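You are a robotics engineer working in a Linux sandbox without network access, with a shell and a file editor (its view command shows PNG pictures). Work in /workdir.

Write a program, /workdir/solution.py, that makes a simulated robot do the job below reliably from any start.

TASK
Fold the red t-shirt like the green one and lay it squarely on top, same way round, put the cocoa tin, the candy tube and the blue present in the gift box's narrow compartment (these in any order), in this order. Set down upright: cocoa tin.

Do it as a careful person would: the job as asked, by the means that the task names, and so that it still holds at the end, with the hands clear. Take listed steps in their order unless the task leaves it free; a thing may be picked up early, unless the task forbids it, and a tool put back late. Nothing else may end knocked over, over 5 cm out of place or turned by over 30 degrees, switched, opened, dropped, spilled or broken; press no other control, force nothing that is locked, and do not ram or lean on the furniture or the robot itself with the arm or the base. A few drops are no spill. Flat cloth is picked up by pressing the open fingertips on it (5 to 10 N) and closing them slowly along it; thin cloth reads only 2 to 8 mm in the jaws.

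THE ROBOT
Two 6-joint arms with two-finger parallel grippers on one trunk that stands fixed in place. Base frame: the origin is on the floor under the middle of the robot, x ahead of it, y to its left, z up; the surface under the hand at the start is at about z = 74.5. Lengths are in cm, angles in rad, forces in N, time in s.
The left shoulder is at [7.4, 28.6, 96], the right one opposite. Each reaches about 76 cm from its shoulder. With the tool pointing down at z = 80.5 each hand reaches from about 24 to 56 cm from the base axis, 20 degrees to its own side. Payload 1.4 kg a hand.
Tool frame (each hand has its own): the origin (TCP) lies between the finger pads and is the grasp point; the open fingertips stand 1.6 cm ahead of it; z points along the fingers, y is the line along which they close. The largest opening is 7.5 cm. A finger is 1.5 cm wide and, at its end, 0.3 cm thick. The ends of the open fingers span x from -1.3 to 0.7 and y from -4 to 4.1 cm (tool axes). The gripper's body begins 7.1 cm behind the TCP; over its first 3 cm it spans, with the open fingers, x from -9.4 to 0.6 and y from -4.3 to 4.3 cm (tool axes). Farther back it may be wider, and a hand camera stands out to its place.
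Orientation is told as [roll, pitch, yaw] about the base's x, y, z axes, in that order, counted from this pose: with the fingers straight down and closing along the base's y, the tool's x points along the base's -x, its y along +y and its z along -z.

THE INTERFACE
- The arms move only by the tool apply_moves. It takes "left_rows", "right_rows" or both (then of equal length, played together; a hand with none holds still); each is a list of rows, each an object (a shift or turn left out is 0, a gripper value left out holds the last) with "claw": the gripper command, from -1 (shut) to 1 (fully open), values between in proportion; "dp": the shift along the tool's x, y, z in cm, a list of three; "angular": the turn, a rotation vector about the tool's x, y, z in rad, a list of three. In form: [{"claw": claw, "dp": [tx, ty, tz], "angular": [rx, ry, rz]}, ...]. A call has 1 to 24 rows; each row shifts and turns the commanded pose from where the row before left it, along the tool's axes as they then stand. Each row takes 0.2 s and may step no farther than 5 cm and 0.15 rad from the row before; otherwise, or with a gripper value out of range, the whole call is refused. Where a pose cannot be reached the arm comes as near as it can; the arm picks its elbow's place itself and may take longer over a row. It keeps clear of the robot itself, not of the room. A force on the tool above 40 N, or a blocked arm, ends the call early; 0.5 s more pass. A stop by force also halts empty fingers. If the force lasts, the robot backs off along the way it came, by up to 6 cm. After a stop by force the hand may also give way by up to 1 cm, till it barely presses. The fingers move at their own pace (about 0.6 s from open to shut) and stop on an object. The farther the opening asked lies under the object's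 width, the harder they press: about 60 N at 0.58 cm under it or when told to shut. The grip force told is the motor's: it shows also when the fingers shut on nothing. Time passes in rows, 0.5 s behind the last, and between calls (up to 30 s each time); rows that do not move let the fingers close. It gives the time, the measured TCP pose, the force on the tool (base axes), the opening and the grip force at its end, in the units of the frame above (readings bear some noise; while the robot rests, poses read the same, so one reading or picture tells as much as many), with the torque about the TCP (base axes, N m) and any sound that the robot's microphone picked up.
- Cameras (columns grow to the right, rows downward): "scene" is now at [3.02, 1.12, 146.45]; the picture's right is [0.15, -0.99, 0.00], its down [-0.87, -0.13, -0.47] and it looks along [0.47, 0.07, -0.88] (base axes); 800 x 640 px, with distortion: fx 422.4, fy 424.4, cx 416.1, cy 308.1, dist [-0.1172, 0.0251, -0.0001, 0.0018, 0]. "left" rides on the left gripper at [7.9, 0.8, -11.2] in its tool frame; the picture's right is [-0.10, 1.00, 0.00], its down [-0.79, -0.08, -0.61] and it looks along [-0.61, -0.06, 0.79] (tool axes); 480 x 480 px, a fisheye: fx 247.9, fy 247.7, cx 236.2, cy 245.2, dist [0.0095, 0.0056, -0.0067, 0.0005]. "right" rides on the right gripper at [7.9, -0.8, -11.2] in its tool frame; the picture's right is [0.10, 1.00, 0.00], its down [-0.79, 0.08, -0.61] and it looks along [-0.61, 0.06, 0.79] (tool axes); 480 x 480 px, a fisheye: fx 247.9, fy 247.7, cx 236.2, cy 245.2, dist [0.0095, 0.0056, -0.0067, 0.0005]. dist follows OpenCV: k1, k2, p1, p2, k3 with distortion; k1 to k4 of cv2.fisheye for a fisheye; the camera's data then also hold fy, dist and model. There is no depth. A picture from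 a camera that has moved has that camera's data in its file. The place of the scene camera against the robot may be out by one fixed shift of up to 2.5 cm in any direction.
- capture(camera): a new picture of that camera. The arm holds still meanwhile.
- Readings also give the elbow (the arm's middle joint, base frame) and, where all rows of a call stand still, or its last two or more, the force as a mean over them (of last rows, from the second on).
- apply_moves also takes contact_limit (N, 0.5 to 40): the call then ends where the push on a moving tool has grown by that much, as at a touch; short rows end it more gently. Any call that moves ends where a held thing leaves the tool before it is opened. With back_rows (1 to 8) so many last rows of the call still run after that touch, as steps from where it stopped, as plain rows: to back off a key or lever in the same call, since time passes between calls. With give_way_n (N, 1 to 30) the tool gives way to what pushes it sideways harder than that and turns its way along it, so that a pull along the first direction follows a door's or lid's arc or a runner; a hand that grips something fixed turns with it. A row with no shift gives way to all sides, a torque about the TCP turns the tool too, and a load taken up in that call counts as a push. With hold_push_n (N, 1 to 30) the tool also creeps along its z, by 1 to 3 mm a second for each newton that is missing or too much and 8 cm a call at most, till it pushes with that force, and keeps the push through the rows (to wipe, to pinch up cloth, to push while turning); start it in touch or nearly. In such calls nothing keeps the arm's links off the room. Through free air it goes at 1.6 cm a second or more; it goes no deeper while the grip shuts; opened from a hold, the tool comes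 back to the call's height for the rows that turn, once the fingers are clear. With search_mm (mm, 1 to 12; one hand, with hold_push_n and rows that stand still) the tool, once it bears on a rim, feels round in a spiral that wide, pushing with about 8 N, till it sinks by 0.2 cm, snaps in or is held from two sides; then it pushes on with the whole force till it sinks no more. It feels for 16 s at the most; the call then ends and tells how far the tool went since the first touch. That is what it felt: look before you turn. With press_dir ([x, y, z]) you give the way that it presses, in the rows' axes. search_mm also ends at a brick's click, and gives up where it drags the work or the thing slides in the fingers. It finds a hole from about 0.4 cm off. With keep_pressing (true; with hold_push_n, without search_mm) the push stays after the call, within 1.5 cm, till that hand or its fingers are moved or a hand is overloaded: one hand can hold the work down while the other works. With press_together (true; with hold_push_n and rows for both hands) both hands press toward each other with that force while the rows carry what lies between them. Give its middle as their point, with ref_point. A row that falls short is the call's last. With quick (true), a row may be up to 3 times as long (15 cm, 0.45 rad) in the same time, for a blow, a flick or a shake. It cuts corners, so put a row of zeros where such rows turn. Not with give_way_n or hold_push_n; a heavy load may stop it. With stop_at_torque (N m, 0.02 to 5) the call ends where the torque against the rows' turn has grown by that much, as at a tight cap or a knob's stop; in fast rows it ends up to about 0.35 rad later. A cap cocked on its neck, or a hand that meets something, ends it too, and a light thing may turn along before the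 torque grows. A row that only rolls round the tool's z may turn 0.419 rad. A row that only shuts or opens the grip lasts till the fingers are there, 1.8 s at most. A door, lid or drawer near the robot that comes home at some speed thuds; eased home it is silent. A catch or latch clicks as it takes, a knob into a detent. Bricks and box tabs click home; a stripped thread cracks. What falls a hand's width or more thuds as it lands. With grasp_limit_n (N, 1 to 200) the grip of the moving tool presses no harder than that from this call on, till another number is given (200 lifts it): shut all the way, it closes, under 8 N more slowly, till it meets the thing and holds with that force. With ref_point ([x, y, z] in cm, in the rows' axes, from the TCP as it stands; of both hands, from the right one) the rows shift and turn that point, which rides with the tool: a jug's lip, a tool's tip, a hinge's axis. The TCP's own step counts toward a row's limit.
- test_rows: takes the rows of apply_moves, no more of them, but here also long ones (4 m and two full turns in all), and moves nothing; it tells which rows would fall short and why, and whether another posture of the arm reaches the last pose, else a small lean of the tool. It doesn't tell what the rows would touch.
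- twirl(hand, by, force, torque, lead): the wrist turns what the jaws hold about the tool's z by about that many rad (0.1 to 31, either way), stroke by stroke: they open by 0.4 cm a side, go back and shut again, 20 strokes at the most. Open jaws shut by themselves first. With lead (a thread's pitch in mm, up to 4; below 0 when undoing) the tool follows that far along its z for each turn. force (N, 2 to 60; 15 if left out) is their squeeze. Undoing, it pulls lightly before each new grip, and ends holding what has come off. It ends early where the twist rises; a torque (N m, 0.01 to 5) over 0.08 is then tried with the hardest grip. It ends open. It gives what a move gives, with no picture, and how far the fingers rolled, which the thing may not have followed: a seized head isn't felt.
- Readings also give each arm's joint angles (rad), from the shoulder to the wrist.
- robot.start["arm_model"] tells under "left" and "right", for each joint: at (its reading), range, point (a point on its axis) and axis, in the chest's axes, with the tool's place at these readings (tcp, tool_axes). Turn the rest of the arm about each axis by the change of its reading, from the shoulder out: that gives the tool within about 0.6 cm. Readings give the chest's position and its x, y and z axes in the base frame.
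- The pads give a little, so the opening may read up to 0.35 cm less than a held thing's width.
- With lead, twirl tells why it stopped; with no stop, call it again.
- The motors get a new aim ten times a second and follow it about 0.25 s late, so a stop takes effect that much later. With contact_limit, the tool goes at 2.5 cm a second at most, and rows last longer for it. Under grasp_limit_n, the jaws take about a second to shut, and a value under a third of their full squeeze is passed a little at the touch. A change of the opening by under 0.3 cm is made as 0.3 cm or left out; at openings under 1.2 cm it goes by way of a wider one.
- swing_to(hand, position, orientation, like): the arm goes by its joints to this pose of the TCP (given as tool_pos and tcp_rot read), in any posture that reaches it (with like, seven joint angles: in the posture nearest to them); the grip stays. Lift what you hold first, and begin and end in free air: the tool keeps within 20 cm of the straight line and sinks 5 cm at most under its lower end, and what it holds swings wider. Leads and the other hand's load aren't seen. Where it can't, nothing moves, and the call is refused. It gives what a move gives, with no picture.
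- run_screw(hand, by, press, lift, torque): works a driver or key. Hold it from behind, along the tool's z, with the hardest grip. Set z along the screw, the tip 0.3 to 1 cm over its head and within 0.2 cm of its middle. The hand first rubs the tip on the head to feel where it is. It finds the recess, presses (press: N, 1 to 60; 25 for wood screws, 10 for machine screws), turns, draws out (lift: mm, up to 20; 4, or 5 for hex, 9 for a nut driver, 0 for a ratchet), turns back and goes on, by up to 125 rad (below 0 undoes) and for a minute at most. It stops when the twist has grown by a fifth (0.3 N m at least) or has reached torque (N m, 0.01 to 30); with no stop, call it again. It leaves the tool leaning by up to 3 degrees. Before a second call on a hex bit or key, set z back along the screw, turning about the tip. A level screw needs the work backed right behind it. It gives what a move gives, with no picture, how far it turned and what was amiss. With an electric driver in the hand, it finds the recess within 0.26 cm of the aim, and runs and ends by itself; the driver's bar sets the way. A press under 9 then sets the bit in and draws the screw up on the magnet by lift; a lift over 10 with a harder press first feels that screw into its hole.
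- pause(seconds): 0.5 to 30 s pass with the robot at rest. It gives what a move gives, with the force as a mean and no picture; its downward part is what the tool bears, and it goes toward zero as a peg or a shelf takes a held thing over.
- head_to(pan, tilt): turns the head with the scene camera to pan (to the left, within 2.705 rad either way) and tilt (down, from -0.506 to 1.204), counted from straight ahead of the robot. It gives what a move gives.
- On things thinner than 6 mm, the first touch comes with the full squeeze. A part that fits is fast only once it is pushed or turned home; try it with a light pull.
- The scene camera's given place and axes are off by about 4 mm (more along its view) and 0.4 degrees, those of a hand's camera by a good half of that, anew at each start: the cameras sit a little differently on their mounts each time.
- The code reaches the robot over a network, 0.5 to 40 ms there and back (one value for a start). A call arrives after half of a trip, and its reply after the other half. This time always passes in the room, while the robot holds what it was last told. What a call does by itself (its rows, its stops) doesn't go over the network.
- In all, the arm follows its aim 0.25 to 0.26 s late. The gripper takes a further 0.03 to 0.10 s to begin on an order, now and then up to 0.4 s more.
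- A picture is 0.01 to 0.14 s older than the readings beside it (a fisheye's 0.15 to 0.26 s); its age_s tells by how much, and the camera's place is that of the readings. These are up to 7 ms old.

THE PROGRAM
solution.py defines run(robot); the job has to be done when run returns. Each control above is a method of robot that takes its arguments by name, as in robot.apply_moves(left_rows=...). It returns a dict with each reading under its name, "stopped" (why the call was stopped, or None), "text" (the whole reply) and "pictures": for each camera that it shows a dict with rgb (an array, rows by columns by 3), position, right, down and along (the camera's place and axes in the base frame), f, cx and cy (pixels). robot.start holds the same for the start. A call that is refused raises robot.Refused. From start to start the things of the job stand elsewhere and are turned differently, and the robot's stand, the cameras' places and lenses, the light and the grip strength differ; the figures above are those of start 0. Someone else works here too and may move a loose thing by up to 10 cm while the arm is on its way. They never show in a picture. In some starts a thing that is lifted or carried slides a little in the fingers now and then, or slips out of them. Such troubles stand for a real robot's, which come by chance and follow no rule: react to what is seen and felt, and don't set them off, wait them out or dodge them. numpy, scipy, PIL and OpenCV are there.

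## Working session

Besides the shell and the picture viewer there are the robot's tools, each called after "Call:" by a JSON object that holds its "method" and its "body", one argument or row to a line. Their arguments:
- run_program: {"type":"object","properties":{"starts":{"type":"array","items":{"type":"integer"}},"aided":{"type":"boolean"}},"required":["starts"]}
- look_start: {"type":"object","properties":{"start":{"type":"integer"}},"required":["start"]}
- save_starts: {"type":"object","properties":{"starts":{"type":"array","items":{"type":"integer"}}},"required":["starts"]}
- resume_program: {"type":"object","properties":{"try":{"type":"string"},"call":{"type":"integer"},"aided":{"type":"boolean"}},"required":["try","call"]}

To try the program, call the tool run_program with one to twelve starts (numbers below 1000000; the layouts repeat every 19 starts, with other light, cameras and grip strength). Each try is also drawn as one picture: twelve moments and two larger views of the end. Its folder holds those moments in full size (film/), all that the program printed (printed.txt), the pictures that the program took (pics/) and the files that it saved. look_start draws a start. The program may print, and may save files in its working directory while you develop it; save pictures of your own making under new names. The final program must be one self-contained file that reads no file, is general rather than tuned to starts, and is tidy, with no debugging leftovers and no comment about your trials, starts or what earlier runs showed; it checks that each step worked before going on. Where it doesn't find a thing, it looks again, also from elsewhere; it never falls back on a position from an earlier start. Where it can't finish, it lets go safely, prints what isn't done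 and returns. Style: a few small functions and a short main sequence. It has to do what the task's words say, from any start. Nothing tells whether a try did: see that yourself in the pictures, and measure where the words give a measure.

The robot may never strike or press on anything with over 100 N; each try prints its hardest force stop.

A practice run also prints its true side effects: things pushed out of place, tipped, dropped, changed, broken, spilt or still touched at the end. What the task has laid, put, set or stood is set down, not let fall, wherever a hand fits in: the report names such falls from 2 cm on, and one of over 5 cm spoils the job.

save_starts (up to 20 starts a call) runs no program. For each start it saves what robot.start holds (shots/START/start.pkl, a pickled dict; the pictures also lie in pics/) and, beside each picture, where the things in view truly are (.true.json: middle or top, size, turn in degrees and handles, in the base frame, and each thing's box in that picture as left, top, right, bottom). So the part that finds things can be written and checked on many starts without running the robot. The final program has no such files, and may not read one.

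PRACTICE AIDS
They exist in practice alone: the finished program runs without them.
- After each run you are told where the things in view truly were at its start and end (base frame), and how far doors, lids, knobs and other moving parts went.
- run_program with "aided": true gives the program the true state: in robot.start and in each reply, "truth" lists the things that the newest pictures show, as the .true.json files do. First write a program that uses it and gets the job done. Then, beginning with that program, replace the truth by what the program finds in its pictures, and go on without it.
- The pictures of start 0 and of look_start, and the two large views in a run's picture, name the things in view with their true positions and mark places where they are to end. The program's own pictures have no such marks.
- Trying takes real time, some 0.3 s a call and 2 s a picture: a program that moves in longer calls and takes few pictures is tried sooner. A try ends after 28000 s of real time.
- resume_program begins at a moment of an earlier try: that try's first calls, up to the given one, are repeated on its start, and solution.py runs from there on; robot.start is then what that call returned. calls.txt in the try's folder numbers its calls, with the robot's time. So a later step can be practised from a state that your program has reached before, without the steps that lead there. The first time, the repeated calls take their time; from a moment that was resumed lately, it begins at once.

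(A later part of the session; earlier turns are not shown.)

```bash
cd /workdir && ls && wc -l p*.py dev.py main*.py && cat build.sh
```

```text
build.sh
cal1.py
cal2.py
cal3.py
camerr.py
col.py
crop.py
des.py
dev.py
exp1.py
exp2.py
exp3.py
exp4.py
exp5.py
exp6.py
exp7.py
fake.py
fin.py
fitcol.py
fitcol2.py
fitcol3.py
kin.py
lib.py
lib2.py
main1.py
main2.py
main3.py
main4.py
main5.py
mont.py
old
ort.py
p0_head.py
p1_arm.py
p2_see.py
p3_cloth.py
p4_items.py
pics
plans.sh
runs
shots
solution.py
start0
sum.py
t1.py
t10.py
t11.py
t12.py
t13.py
t14.py
t15.py
t16.py
t2.py
t3.py
t4.py
t5.py
t6.py
t7.py
t8.py
t9.py
tl.py
v
vis.py
   61 p0_head.py
  254 p1_arm.py
  281 p2_see.py
  197 p3_cloth.py
  351 p4_items.py
   43 dev.py
   36 main1.py
   12 main2.py
   15 main3.py
   29 main4.py
   20 main5.py
 1299 total
#!/bin/sh
cd /workdir; cat p0_head.py p1_arm.py p2_see.py p3_cloth.py p4_items.py dev.py ${1:-main1.py} > solution.py
```

```bash
cd /workdir && cat p0_head.py p1_arm.py
```

```text
"""Folds the red t-shirt onto the green one and packs three gifts into the box's narrow compartment.

Lengths are in cm and angles in rad. A hand's pose is the point between its fingertips and its
angles (yaw, tilt, roll). A thing's frame has u along it, away from the robot, and v to its left.
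"""
import re

import cv2
import numpy as np
from scipy.optimize import least_squares
from scipy.spatial.transform import Rotation

rad = np.radians
UP = np.array([0., 0., 1.])
TABLE, CLOTH, BOX_FLOOR, PILE_EDGE, PILE_TOP, RIM = 74.5, 74.8, 74.9, 76.1, 77., 77.5


class Trouble(Exception):
    """A step did not work."""


def unit(angle):
    return np.array([np.cos(angle), np.sin(angle)])


def heading(v):
    return np.arctan2(v[1], v[0])


def xyz(xy, z):
    return np.array([xy[0], xy[1], z], float)


def turned(vector):
    return Rotation.from_rotvec(vector).as_matrix()


def between(R, S):
    return Rotation.from_matrix(R.T @ S).as_rotvec()


class Frame:
    """A place and heading on the table."""

    def __init__(self, origin, yaw):
        self.o, self.yaw = np.array(origin[:2], float), yaw
        self.u, self.v = unit(yaw), unit(yaw + np.pi / 2)

    def __call__(self, u, v, z=None):
        p = self.o + u * self.u + v * self.v
        return p if z is None else xyz(p, z)

    def local(self, points):
        return (np.asarray(points)[..., :2] - self.o) @ np.c_[self.u, self.v]

    def world(self, points):
        return self.o + points @ np.array([self.u, self.v])

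    def shifted(self, by):
        return Frame(self.o + by, self.yaw)


# ---------------------------------------------------------------- the arms

BASE = {'left': np.array([6., 30.]), 'right': np.array([6., -30.])}
DOWN = np.diag([-1., 1., -1.])
TIP, HAND_GAP = 1.6, 3.
STIFFNESS = 100 * np.array([80., 80, 80, 10, 10, 10])
PARK = {'left': ((22, 50, 98), rad([50, 0, 0])), 'right': ((29, -31, 111), rad([0, 32, 0]))}
# An arm as balls: link (0 hand, 1 wrist, 2 forearm, 3 upper arm), place in that link, radius.
BALLS = np.array([
    [0, 0, 0, 0, .6], [0, 0, 0, -2.5, .8], [0, 0, 0, -5, .8], [0, -3.6, 0, -3.8, 1.2],
    [0, -1.5, 5.6, -9, .4], [0, -1.5, -5.6, -9, .4], [0, -9, 4.8, -9, .5], [0, -9, -4.8, -9, .5], [0, -9.6, 0, -9.6, .8], [0, -4.6, 0, -12.5, 2.6],
    [0, 9.7, 0, -12.5, 1.4], [0, 7, 0, -12, 1], [0, 4.5, 0, -12, 1], [0, 1.5, 0, -12, 1], [0, -4.6, 0, -16.2, 3.6],
    [1, -7.1, 0, 0, 3.5], [1, -3.5, 0, 0, 3.5], [1, 2.8, 0, 3, 1.5], [1, -.8, 0, -3.5, 4.3], [1, 0, 0, -6.6, 4.7],
    [2, -.5, 0, -4, 4.3], [2, -1.5, 0, -10, 3.4], [2, -1.2, 0, -13.5, 3.3], [2, -1, 0, -17, 3.2], [2, -1.5, 0, -22.5, 6],
    [3, 1, 0, -7, 4.5], [3, .5, 0, -16, 4.5]])
PLATE_MIDDLE, PLATE_HALF = np.array([-5.1, 0, -9 - TIP]), np.array([4.6, 5.4, 1])
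RADII, BODY = BALLS[:, 4], slice(4, None)


def tool(angles):
    """The tool's axes: turned by yaw, the fingers tilted that way and rolled to its left."""
    return Rotation.from_euler('ZXY', [angles[0], angles[2], -angles[1]]).as_matrix() @ DOWN


def angles_of(R):
    yaw, roll, pitch = Rotation.from_matrix(R @ DOWN).as_euler('ZXY')
    return np.array([yaw, -pitch, roll])


def posture(side, p, R):
    """The joints' places and axes in this pose, and how far (rad) the elbow and the others stay from their ends."""
    wrist = p - 4.4 * R[:, 0] - (16.6 + TIP) * R[:, 2]
    out = xyz(unit(heading(wrist[:2] - BASE[side])), 0)
    across = np.array([-out[1], out[0], 0])
    lean = np.arctan2(R[:, 2] @ out, R[2, 2]) % (2 * np.pi)
    shoulder = xyz(BASE[side], 96) + 2 * out
    fourth = wrist - 7.4 * (np.sin(lean) * out + np.cos(lean) * UP)
    r, z = (fourth - shoulder) @ out, fourth[2] - 96
    c = (r * r + z * z - 26.4 ** 2 - 25.2 ** 2) / (2 * 26.4 * 25.2)
    bend = np.arccos(np.clip(c, -1, 1))
    upper = np.arctan2(r, z) - np.arctan2(25.2 * np.sin(bend), 26.4 + 25.2 * np.cos(bend))
    elbow = shoulder + 26.4 * (np.sin(upper) * out + np.cos(upper) * UP)
    fifth = np.cos(lean) * out - np.sin(lean) * UP
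    twist = np.arctan2(fifth @ R[:, 1], fifth @ R[:, 0])
    room = np.array([bend - .25 - 5 * max(c - 1, 0), min(2.81 - bend, 1.536 - abs(lean - upper - bend - .24), 2.059 - abs(twist))])
    return (np.array([shoulder - 2 * out, shoulder, elbow, fourth, wrist, wrist]),
            np.array([UP, across, across, across, fifth, R[:, 2]]), room)


def shape(side, p, R):
    """The middles of the arm's balls in this pose, and the joints' room."""
    places, axes, room = posture(side, p, R)
    origins, frames = [p - TIP * R[:, 2]], [R]
    for k in (4, 3, 2):
        z = places[k] - places[k - 1]
        z /= np.linalg.norm(z)
        origins.append(places[k])
        frames.append(np.c_[np.cross(axes[1], z), axes[1], z])
    link = BALLS[:, 0].astype(int)
    return np.array(origins)[link] + np.einsum('kij,kj->ki', np.array(frames)[link], BALLS[:, 1:4]), room


def beyond(offsets):
    """The signed distance from the corner in which all of a row's offsets are below zero."""
    return np.linalg.norm(np.maximum(offsets, 0), axis=1) + np.minimum(offsets.max(1), 0)


def pushing(side, p, R, force):
    """The pose to command so that the soft arm, held at p and R, pushes with that force."""
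    places, axes, _ = posture(side, p, R)
    levers = np.cross(axes, p - places)
    give = levers @ force / STIFFNESS
    return p + give @ levers, turned(give @ axes) @ R


class Arm:
    """One arm: p, R, angles and gap are what it was told; at, axes, width and force are what it reads."""

    def __init__(self, side, reply):
        self.side = side
        self.read(reply)
        self.stay()
        self.gap, self.unsure = self.width, False

    def stay(self):
        self.p, self.R, self.angles = self.at, self.axes, angles_of(self.axes)

    def read(self, reply):
        self.axes = Rotation.from_euler('xyz', reply[self.side + '_tcp_rot']).as_matrix() @ DOWN
        self.at = np.array(reply[self.side + '_tool_pos']) + TIP * self.axes[:, 2]
        self.width, self.force = reply[self.side + '_width'], np.array(reply[self.side + '_force'])
        self.joints = list(reply[self.side + '_joint angles'])

    def row(self, p, R, gap):
        shift = self.R.T @ (p - TIP * R[:, 2] - self.p + TIP * self.R[:, 2])
        turn = between(self.R, R)
        self.p, self.R, self.gap = p, R, gap
        return {'dp': shift.tolist(), 'angular': turn.tolist(), 'claw': float(np.clip(gap / 3.75 - 1, -1, 1))}

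    def drop(self, gap):
        """How far the lowest corner of the fingertips lies below the point between them."""
        return max(1.3 * self.R[2, 0], -.7 * self.R[2, 0]) + (gap / 2 + .3) * abs(self.R[2, 1])


class Rig:
    """Both arms, moved within their reach and clear of each other, the table and the wall."""

    def __init__(self, robot):
        self.robot = robot
        self.L, self.R = self.arms = Arm('left', robot.start), Arm('right', robot.start)
        self.wall, self.spare = -42., np.array([.3, .12])

    def read(self, reply):
        for arm in self.arms:
            arm.read(reply)
        return reply

    def lacks(self, poses, floor):
        """What (cm) the poses {arm: (point, axes)} lack of a safe distance from every limit."""
        every = [poses.get(arm, (arm.p, arm.R)) for arm in self.arms]
        shapes = [shape(arm.side, *pose) for arm, pose in zip(self.arms, every)]
        lack = []
        for arm, (balls, room), (other, _), (p, R) in zip(self.arms, shapes, shapes[::-1], every):
            x, y, z = balls.T
            platform = beyond(np.c_[x - 16, z - 86]) - RADII
            foot = beyond(np.c_[np.linalg.norm(balls[:, :2] - BASE[arm.side], axis=1), z - 99]) - RADII
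            plate = beyond(np.abs((other - p) @ R - PLATE_MIDDLE) - PLATE_HALF) - RADII
            lack.append(HAND_GAP - plate.min())
            if arm in poses:
                lack += [20 * (self.spare - room).max(), 1.4 - platform.min(), max(8 - foot[:20].min(), 8.5 - (np.hypot(x, y) - RADII).min()),
                         floor + 2 - (z - RADII)[BODY].min(), self.wall - (y - RADII - np.clip(4 - x / 3, 0, 3))[BODY].min()]
        gaps = np.linalg.norm(shapes[0][0][:, None] - shapes[1][0], axis=-1) - RADII - RADII[:, None]
        return np.maximum(np.r_[lack, HAND_GAP - gaps.min(1)], 0)

    def orient(self, wishes, floor=TABLE, weights=(1, 1, 1), lean=0., inertia=0.):
        """The poses nearest to the wishes {arm: (point, angles)} that the arms can take together."""
        wish = np.concatenate([angles for _, angles in wishes.values()])
        weights = np.tile(weights, len(wishes))

        def poses(change):
            angles = (wish + lean + change).reshape(-1, 3)
            return {arm: (np.array(p, float), a) for (arm, (p, _)), a in zip(wishes.items(), angles)}

        def cost(change):
            lack = self.lacks({arm: (p, tool(angles)) for arm, (p, angles) in poses(change).items()}, floor)
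            return np.r_[weights * (lean + change), 2 * lack, inertia * change]

        return poses(least_squares(cost, np.zeros(len(wish)), x_scale=.15, ftol=1e-3, xtol=1e-3).x)

    def rows(self, ways, step, least):
        """The poses of the rows that lead straight through {arm: [(point, axes, gap), ...]}; what is None stays."""
        plan = {arm: [(arm.p, arm.R, arm.gap)] for arm in ways}
        for goals in zip(*ways.values()):
            legs = {}
            for arm, goal in zip(ways, goals):
                p, R, gap = plan[arm][-1]
                q, S, wide = (old if new is None else new for old, new in zip((p, R, gap), goal))
                legs[arm] = p, q - p, R, between(R, S), gap, wide - gap
            sizes = np.array([[np.linalg.norm(leg[1]), np.linalg.norm(leg[3])] for leg in legs.values()])
            n = int(np.ceil(max(least, (sizes / [step, .13]).max(), (sizes @ [1, TIP]).max() / 4.9)))
            for arm, (p, shift, R, turn, gap, widen) in legs.items():
                plan[arm] += [(p + shift * t, R @ turned(turn * t), gap + widen * t) for t in np.arange(1, n + 1) / n]
        return {arm: poses[1:] for arm, poses in plan.items()}

    def play(self, plan, **options):
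        """Plays rows {arm: poses} in one call. Gives how many were played and whether the last fell short."""
        before = {arm: (arm.p, arm.R, arm.gap) for arm in plan}
        call = {arm.side + '_rows': [arm.row(*pose) for pose in poses] for arm, poses in plan.items()}
        reply = self.read(self.robot.apply_moves(**call, **options))
        if reply['stopped']:
            say('LAPSE', reply['stopped'])
            for arm in plan:
                arm.stay()
            raise Trouble(reply['stopped'])
        short = {key.split()[0]: [float(n) for n in re.findall(r'\d+\.?\d*', text)] for key, text in reply.items() if 'out of reach' in key}
        if not short:
            return 24, False
        say('LAPSE', [(key[:5], text) for key, text in reply.items() if 'out of reach' in key])
        played = int(min(numbers[0] for numbers in short.values()))
        for arm, poses in plan.items():
            (p, R, _), (q, S, arm.gap) = ([before[arm]] + poses)[played - 1:played + 1]
            cm, turn = short.get(arm.side, (0, 0))[-2:]
            arm.p = q + (p - q) * min(1, cm / (np.linalg.norm(p - q) + 1e-6))
            arm.R = S @ turned(between(S, R) * min(1, turn / (np.linalg.norm(between(S, R)) + 1e-6)))
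            arm.angles, arm.unsure = angles_of(arm.R), arm.unsure or arm.side in short
        return played, True

    def move(self, ways, step=3., rows=1, **options):
        """Plays such rows, and goes on past a few that the arm cannot quite reach."""
        plan, lapses = self.rows(ways, step, rows), 0
        while any(plan.values()):
            played, short = self.play({arm: poses[:24] for arm, poses in plan.items()}, **options)
            plan = self.rows({arm: poses[played:] for arm, poses in plan.items()}, step, 1)
            lapses += short
            if lapses > 6:
                raise Trouble('a pose is out of reach')

    def travel(self, *stops, step=4.4, floor=TABLE, weights=(1, 1, 1), gap=None):
        """Moves through stops {arm: (point, angles)}, leaning the hands on the way as they need."""
        poses = {arm: (arm.p, arm.angles) for arm in stops[0]}
        ways = {arm: [] for arm in poses}
        for stop in stops:
            start, goal, lean = poses, self.orient(stop, floor, weights), 0.
            n = int(np.ceil(max(max(np.linalg.norm(goal[arm][0] - start[arm][0]) / step,
                                    np.linalg.norm(goal[arm][1] - start[arm][1]) / .125, 1) for arm in ways)))
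            for t in np.arange(1, n + 1) / n:
                wishes = {arm: tuple(a + (b - a) * t for a, b in zip(start[arm], goal[arm])) for arm in ways}
                poses = self.orient(wishes, floor, weights, lean, 1.5 * (t < 1))
                lean = np.concatenate([poses[arm][1] - wishes[arm][1] for arm in ways])
                for arm, (p, angles) in poses.items():
                    ways[arm].append((p, tool(angles), gap))
        self.move(ways, step=step * 1.01)
        for arm, (_, angles) in poses.items():
            arm.angles = angles

    def shift(self, shifts, step=1.5, floor=TABLE - 5, gap=None):
        """Shifts the commands by {arm: vector}, leaning the hands no more than they must."""
        self.travel({arm: (arm.p + by, arm.angles) for arm, by in shifts.items()}, step=step, floor=floor, weights=(3, 3, 3), gap=gap)

    def settle(self, goals, tries=2):
        """Shifts the commands until the readings are at the goals {arm: point}."""
        for _ in range(tries):
            off = {arm: .8 * np.clip(goal - arm.at, -2, 2) for arm, goal in goals.items()}
            if max(np.linalg.norm(o) for o in off.values()) < .25:
                break
            self.shift(off, step=.8)

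    def jaws(self, arms, gap, **options):
        self.move({arm: [(None, None, gap)] for arm in arms}, rows=2, **options)

    def park(self, *arms):
        """Lifts the hands and takes them out of the scene camera's view."""
        arms = [arm for arm in arms or self.arms if np.linalg.norm(arm.p - PARK[arm.side][0]) > 3]
        if arms:
            self.travel({arm: (xyz(arm.p, max(arm.p[2], 88)), arm.angles) for arm in arms}, {arm: PARK[arm.side] for arm in arms})
        for arm in arms:
            if arm.unsure:
                self.reset(arm)

    def reset(self, arm):
        """Gives the arm its pose outright, since rows that fall short leave the commanded pose in doubt."""
        self.read(self.robot.swing_to(hand=arm.side, position=(arm.p - TIP * arm.R[:, 2]).tolist(), like=arm.joints,
                                      orientation=Rotation.from_matrix(arm.R @ DOWN).as_euler('xyz').tolist()))
        log(self, 'reset')
        arm.unsure = False

    def let_go(self):
        """Lowers whatever the hands hold, opens them and parks them."""
        holding = [arm for arm in self.arms if arm.gap < 1]
        if holding:
            self.travel({arm: (xyz(arm.p, min(arm.p[2], 83)), arm.angles) for arm in holding}, step=2, floor=RIM)
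            self.jaws(holding, 4.)
        self.park()
```

```bash
cd /workdir && cat p2_see.py
```

```text
# ---------------------------------------------------------------- seeing

def mirrored(half):
    half = np.array(half, float)
    return np.vstack([half, half[::-1] * [1, -1]])


SHIRT = mirrored([(0, 16.65), (26.2, 16.65), (25, 20.5), (34, 26), (41.1, 14.3), (44.1, 6.8), (45.1, 5.4), (43.6, 2.4)])
PILE = mirrored([(-11.3, 3), (-10.5, 8.15), (1.2, 8.75), (8.8, 8.95), (9.9, 6), (10.8, 4.9), (9.6, 2.2)])
BOX = mirrored([(-18, 12.5), (18, 12.5)])
HEAD_POSES = (.15, 1.05), (-.2, 1.), (.45, 1.1)


def disc(size):
    return cv2.getStructuringElement(cv2.MORPH_ELLIPSE, (size, size))


def closed(mask, size):
    return cv2.morphologyEx(mask.astype(np.uint8), cv2.MORPH_CLOSE, disc(size)) > 0


def opened(mask, size=3):
    return cv2.morphologyEx(mask.astype(np.uint8), cv2.MORPH_OPEN, np.ones((size, size))) > 0


def grown(mask, size):
    return cv2.dilate(mask.astype(np.uint8), np.ones((size, size))) > 0


def largest(mask):
    n, labels, stats, _ = cv2.connectedComponentsWithStats(opened(mask).astype(np.uint8))
    return labels == 1 + stats[1:, 4].argmax() if n > 1 else labels > 0


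def core(mask):
    """The inner part of a mask's convex hull."""
    hull = np.zeros(mask.shape, np.uint8)
    if mask.any():
        cv2.fillConvexPoly(hull, cv2.convexHull(cv2.findNonZero(mask.astype(np.uint8))), 1)
    return cv2.erode(hull, disc(41)) > 0


def hit(eye, rays, z):
    """Where the rays meet the level z."""
    return eye[:2] + rays[:, :2] * ((z - eye[2]) / np.minimum(rays[:, 2], -1e-3))[:, None]


def outside(points, polygon):
    """The signed distance of points from a polygon."""
    edges = np.roll(polygon, -1, 0) - polygon
    d = points[:, None] - polygon
    off = d - np.clip((d * edges).sum(-1) / ((edges * edges).sum(-1) + 1e-9), 0, 1)[..., None] * edges
    crossing = ((d[..., 1] < 0) != (d[..., 1] < edges[:, 1])) & (d[..., 0] < d[..., 1] * edges[:, 0] / (edges[:, 1] + 1e-9))
    return np.linalg.norm(off, axis=-1).min(1) * np.where(crossing.sum(1) % 2, -1, 1)


def thinned(rows, count=150):
    return rows[::max(1, len(rows) // count)]


def robust_fit(misses, first, spreads, scales=(2, .8, .3)):
    """The values near 'first' (by their spreads) that make most misses small, and the share that is."""
    x = first = np.array(first, float)
    for scale in scales:
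        def cost(x):
            m = misses(x)
            return np.r_[np.sign(m) * np.sqrt(np.log1p((m / scale) ** 2) * 60 / len(m)), (x - first) / spreads]
        x = least_squares(cost, x, x_scale=spreads, ftol=1e-4).x
    return x, np.mean(np.abs(misses(x)) < .6)


class View:
    """A picture, its camera, and where it shows which colours."""

    def __init__(self, picture, shift=0.):
        self.eye = np.array(picture['position'], float) + shift
        self.axes = np.array([picture['right'], picture['down'], picture['along']], float).T
        self.K = np.array([[picture['f'], 0, picture['cx']], [0, picture['fy'], picture['cy']], [0, 0, 1.]])
        self.dist = np.array(picture['dist'], float)
        self.lens = cv2.fisheye if picture['model'] == 'fisheye' else cv2
        self.colour = np.log(cv2.GaussianBlur(np.array(picture['rgb'], np.float32), (0, 0), .7) + 6)
        r, g, b = self.colour.transpose(2, 0, 1)
        rg, gb, light = r - g, g - b, np.exp(r)
        table = (np.hypot(rg - .62, gb - .87) < .17) & (light > 70)
        if table.sum() > 3000:
            rg, gb = rg + .62 - np.median(rg[table]), gb + .87 - np.median(gb[table])
        self.warmth = rg + gb
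        self.red = (rg - gb > .28) & (rg > .75)
        self.green = (rg < .2) & (gb - rg > .5)
        self.wood = (self.warmth > 1.02) & (rg > .35) & (light > 50) & ~self.red
        self.pale = (self.warmth < 1.02) & (light > 75) & ~self.green
        self.bare = np.hypot(rg - .65, gb - .9) < .2
        self.gold = (gb > 1.22) & (rg > .45)
        self.brown = ((rg > .86) & (gb > .7) | (rg > .6) & (rg > gb) & (light < 85)) & ~self.gold
        self.blue = (self.warmth < .8) & grown(opened((self.warmth < .4) & (rg < .17), 2), 5)
        self.white = (self.warmth < 1.25) & (light > 80) & ~self.green
        ridges = cv2.morphologyEx(g, cv2.MORPH_TOPHAT, disc(11))
        self.stripes = (rg - gb > .03) & (rg > .5) & ((gb < .75) & (light > 65) | grown((ridges > .3) & (self.warmth < 1.5), 7))
        self.lines = (ridges > .09) & (self.warmth < 1.15) & (light > 80) & ~grown(self.stripes | self.blue, 11)
        rows, cols = np.indices(r.shape)
        self.free = np.pad(np.ones(np.subtract(r.shape, 6), bool), 3)
        self.free &= (np.hypot(cols - self.K[0, 2], rows - self.K[1, 2]) < 255) | (self.lens is cv2)

    def hide_hand(self, arm):
        """Leaves out the hand that carries this camera."""
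        tips = self.pixels([arm.at + arm.axes @ [0, s * (arm.width / 2 + .8), .6] for s in (-1, 1)])
        rows, cols = np.indices(self.free.shape)
        below = rows - tips[:, 1].min() + 4
        flare = np.minimum(below, 110)
        self.free &= (below < 0) | (cols < tips[0, 0] - flare) | (cols > tips[1, 0] + flare)
        return self

    def rays(self, pixels):
        if not len(pixels):
            return np.zeros((0, 3))
        xy = self.lens.undistortPoints(np.array(pixels, float).reshape(-1, 1, 2), self.K, self.dist)[:, 0]
        return np.c_[xy, np.ones(len(xy))] @ self.axes.T

    def pixels(self, points):
        local = (np.reshape(points, (-1, 1, 3)) - self.eye) @ self.axes
        return self.lens.projectPoints(local, np.zeros(3), np.zeros(3), self.K, self.dist)[0][:, 0]

    def border(self, mask, beside=None):
        """The rays to the outer border of a mask; with 'beside', only where that colour adjoins."""
        contours = cv2.findContours(mask.astype(np.uint8), cv2.RETR_EXTERNAL, cv2.CHAIN_APPROX_NONE)[0]
        px = np.vstack([np.zeros((0, 2), int)] + [c[:, 0] for c in contours if len(c) > 40])
        valid = self.free if beside is None else self.free & grown(opened(beside), 5)
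        px = px[valid[px[:, 1], px[:, 0]]]
        inward = np.dstack(np.gradient(cv2.GaussianBlur(mask.astype(np.float32), (0, 0), 1.5))[::-1])[px[:, 1], px[:, 0]]
        return self.rays(px - .5 * inward / (np.linalg.norm(inward, axis=1, keepdims=True) + 1e-6))

    def rims(self):
        """The rays to thin, pale lines such as the tops of the box's walls."""
        return self.rays(np.argwhere(self.lines & self.free)[:, ::-1])

    def outline(self, mask, z, beside=None):
        return hit(self.eye, self.border(mask, beside), z)


def place(points, polygon, guess=None, least=.6):
    """The frame in which the polygon fits these points best; it has to fit the least share of them."""
    if len(points) < 40:
        raise Trouble('a shirt is not to be seen')
    points = thinned(points)
    middle = polygon.mean(0)
    guesses = [guess] if guess else [Frame(points.mean(0) - Frame((0, 0), a)(*middle), a) for a in rad([-25, 0, 25])]

    def frame(x):
        return Frame(x[:2] - Frame((0, 0), x[2])(*middle), x[2])

    fits = [robust_fit(lambda x: outside(frame(x).local(points), polygon), [*g(*middle), g.yaw], [8, 8, .4]) for g in guesses]
    x, share = max(fits, key=lambda fit: fit[1])
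    say('place', fr(frame(x)), round(share, 2))
    if share < least:
        raise Trouble('a shirt does not lie as it should')
    return frame(x)


class Eyes:
    """The cameras. The scene camera's place is corrected by what the pictures show."""

    def __init__(self, rig):
        self.rig, self.shift, self.head = rig, np.zeros(3), None

    def picture(self, camera):
        self.rig.read(self.rig.robot.pause(seconds=.5))
        return self.rig.robot.capture(camera=camera)['pictures'][camera]

    def scenes(self):
        """Views of the table with the arms out of the way, each with the head turned differently."""
        self.rig.park()
        for head in HEAD_POSES:
            if head != self.head:
                self.rig.robot.head_to(pan=head[0], tilt=head[1])
                self.head = head
            yield View(self.picture('scene'), self.shift)

    def look(self, find):
        """What find(view) gives for the first view in which it has no trouble."""
        for view in self.scenes():
            try:
                return find(view)
            except Trouble as trouble:
                last = trouble
        raise last

    def hand(self, arm):
        return View(self.picture(arm.side))

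    def level(self, view, outlines):
        """Corrects the scene camera's height so that outlines (rays, frame, polygon, z) have their true size."""
        def misses(x):
            return np.concatenate([
                outside(Frame(frame.o + x[3 * i + 1:3 * i + 3], frame.yaw + x[3 * i + 3]).local(
                    hit(view.eye + x[0] * UP, thinned(rays), z)), polygon)
                for i, (rays, frame, polygon, z) in enumerate(outlines)])
        x, _ = robust_fit(misses, np.zeros(1 + 3 * len(outlines)), [3] + [5, 5, .2] * len(outlines), (.8, .3))
        self.shift[2] += x[0]
        view.eye[2] += x[0]

    def offset(self, arm, polygon, z, doubt=1.5):
        """How far the red outline lies from this polygon, seen from the hand and at its fingertips."""
        view = self.hand(arm).hide_hand(arm)
        fix = fix_hand(arm, view, view.border(opened(view.red), view.wood), lambda points: outside(points, polygon), z, doubt)
        if not fix:
            raise Trouble('the red shirt is no longer where it was')
        return -fix[0][:2]

    def error(self, arm, pile):
        """How far the hand is from where it reads, seen against the green shirt."""
        view = self.hand(arm).hide_hand(arm)
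        green = largest(view.green)
        rays = view.border(green, (view.pale | view.wood) & ~core(green))
        fix = fix_hand(arm, view, rays, lambda points: outside(pile.local(points), PILE), PILE_TOP - .3, 1.5)
        if not fix:
            raise Trouble('the green shirt is no longer where it was')
        return fix[0]


def fix_hand(arm, view, rays, distances, z, doubt):
    """The shift and turn of the hand from its reading by which its rays meet the level z at distance zero."""
    points = hit(view.eye, rays, z)
    rays = thinned(rays[(np.linalg.norm(points - arm.at[:2], axis=1) < 22) & (np.abs(distances(points)) < 2 + 2 * doubt)], 200)
    if len(rays) < 30:
        return None
    weights = np.minimum(1, 2 * (rays[:, 2] / np.linalg.norm(rays, axis=1)) ** 2) ** .7

    def misses(x):
        turn = turned(x[3:])
        return weights * distances(hit(arm.at + x[:3] + turn @ (view.eye - arm.at), rays @ turn.T, z))

    x, share = robust_fit(misses, np.zeros(6), [doubt, doubt, .5, .06, .06, .04 * doubt])
    say('fix', arm.side, x[:3].round(1), np.degrees(x[3:]).round(), round(share, 2), len(rays))
    return (x[:3], turned(x[3:])) if share > .5 else None


def off_rims(points):
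    """The signed distance of points in the box's frame from the nearest of its walls' tops."""
    u, v = points.T
    off = np.array([np.abs(u) - 17.6, u - 8.8, np.abs(v) - 12.2])
    return np.where((off[0] > 1) | (off[2] > 1), np.maximum(off[0], off[2]), off[np.abs(off).argmin(0), np.arange(len(u))])


def table_edge(view):
    """The y at which the table ends on the right, just before the wall."""
    ys = np.arange(-60, -36, .25)
    px = view.pixels([(x, y, TABLE) for y in ys for x in range(40, 76, 2)]).astype(int)
    px = np.clip(px, 0, np.array(view.free.shape[::-1]) - 1)
    warmth = np.median(view.warmth[px[:, 1], px[:, 0]].reshape(len(ys), -1), 1)
    return ys[np.argmax(warmth > warmth.max() - .27)]


def find_box(view, guess):
    """The box's frame, by the tops of its walls."""
    points = hit(view.eye, view.rims(), RIM)
    points = thinned(points[outside(guess.local(points), BOX) < 11], 300)
    fits = [robust_fit(lambda x: off_rims(Frame(x[:2], x[2]).local(points)), [*guess(u, v), guess.yaw], [8, 8, .4], (1.5, .4))
            for u, v in ((0, 0), (6, 0), (-6, 0), (0, 6), (0, -6)) if len(points) > 50]
    x, share = max(fits, key=lambda fit: fit[1], default=(None, 0))
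    if share < .35:
        raise Trouble('the box is not to be seen')
    say('box', x.round(2), round(share, 2))
    return Frame(x[:2], x[2])


def find_pile(view):
    """The frames of the box and of the green shirt in it."""
    pile = place(view.outline(largest(view.green), PILE_EDGE), PILE)
    return find_box(view, pile.shifted(4.9 * pile.u)), pile


def survey(eyes, view):
    """Finds the scene camera's height and the wall. Gives the box."""
    red, rim = view.border(largest(view.red), view.wood), view.border(opened(view.pale), view.wood)
    box = find_pile(view)[0]
    rim = rim[np.abs(outside(box.local(hit(view.eye, rim, RIM)), BOX)) < 1.2]
    eyes.level(view, [(red, place(hit(view.eye, red, CLOTH), SHIRT, least=.3), SHIRT, CLOTH), (rim, box, BOX, RIM)])
    eyes.rig.wall = table_edge(view) - 1
    say('survey', eyes.rig.wall, eyes.shift.round(1))
    return box
```

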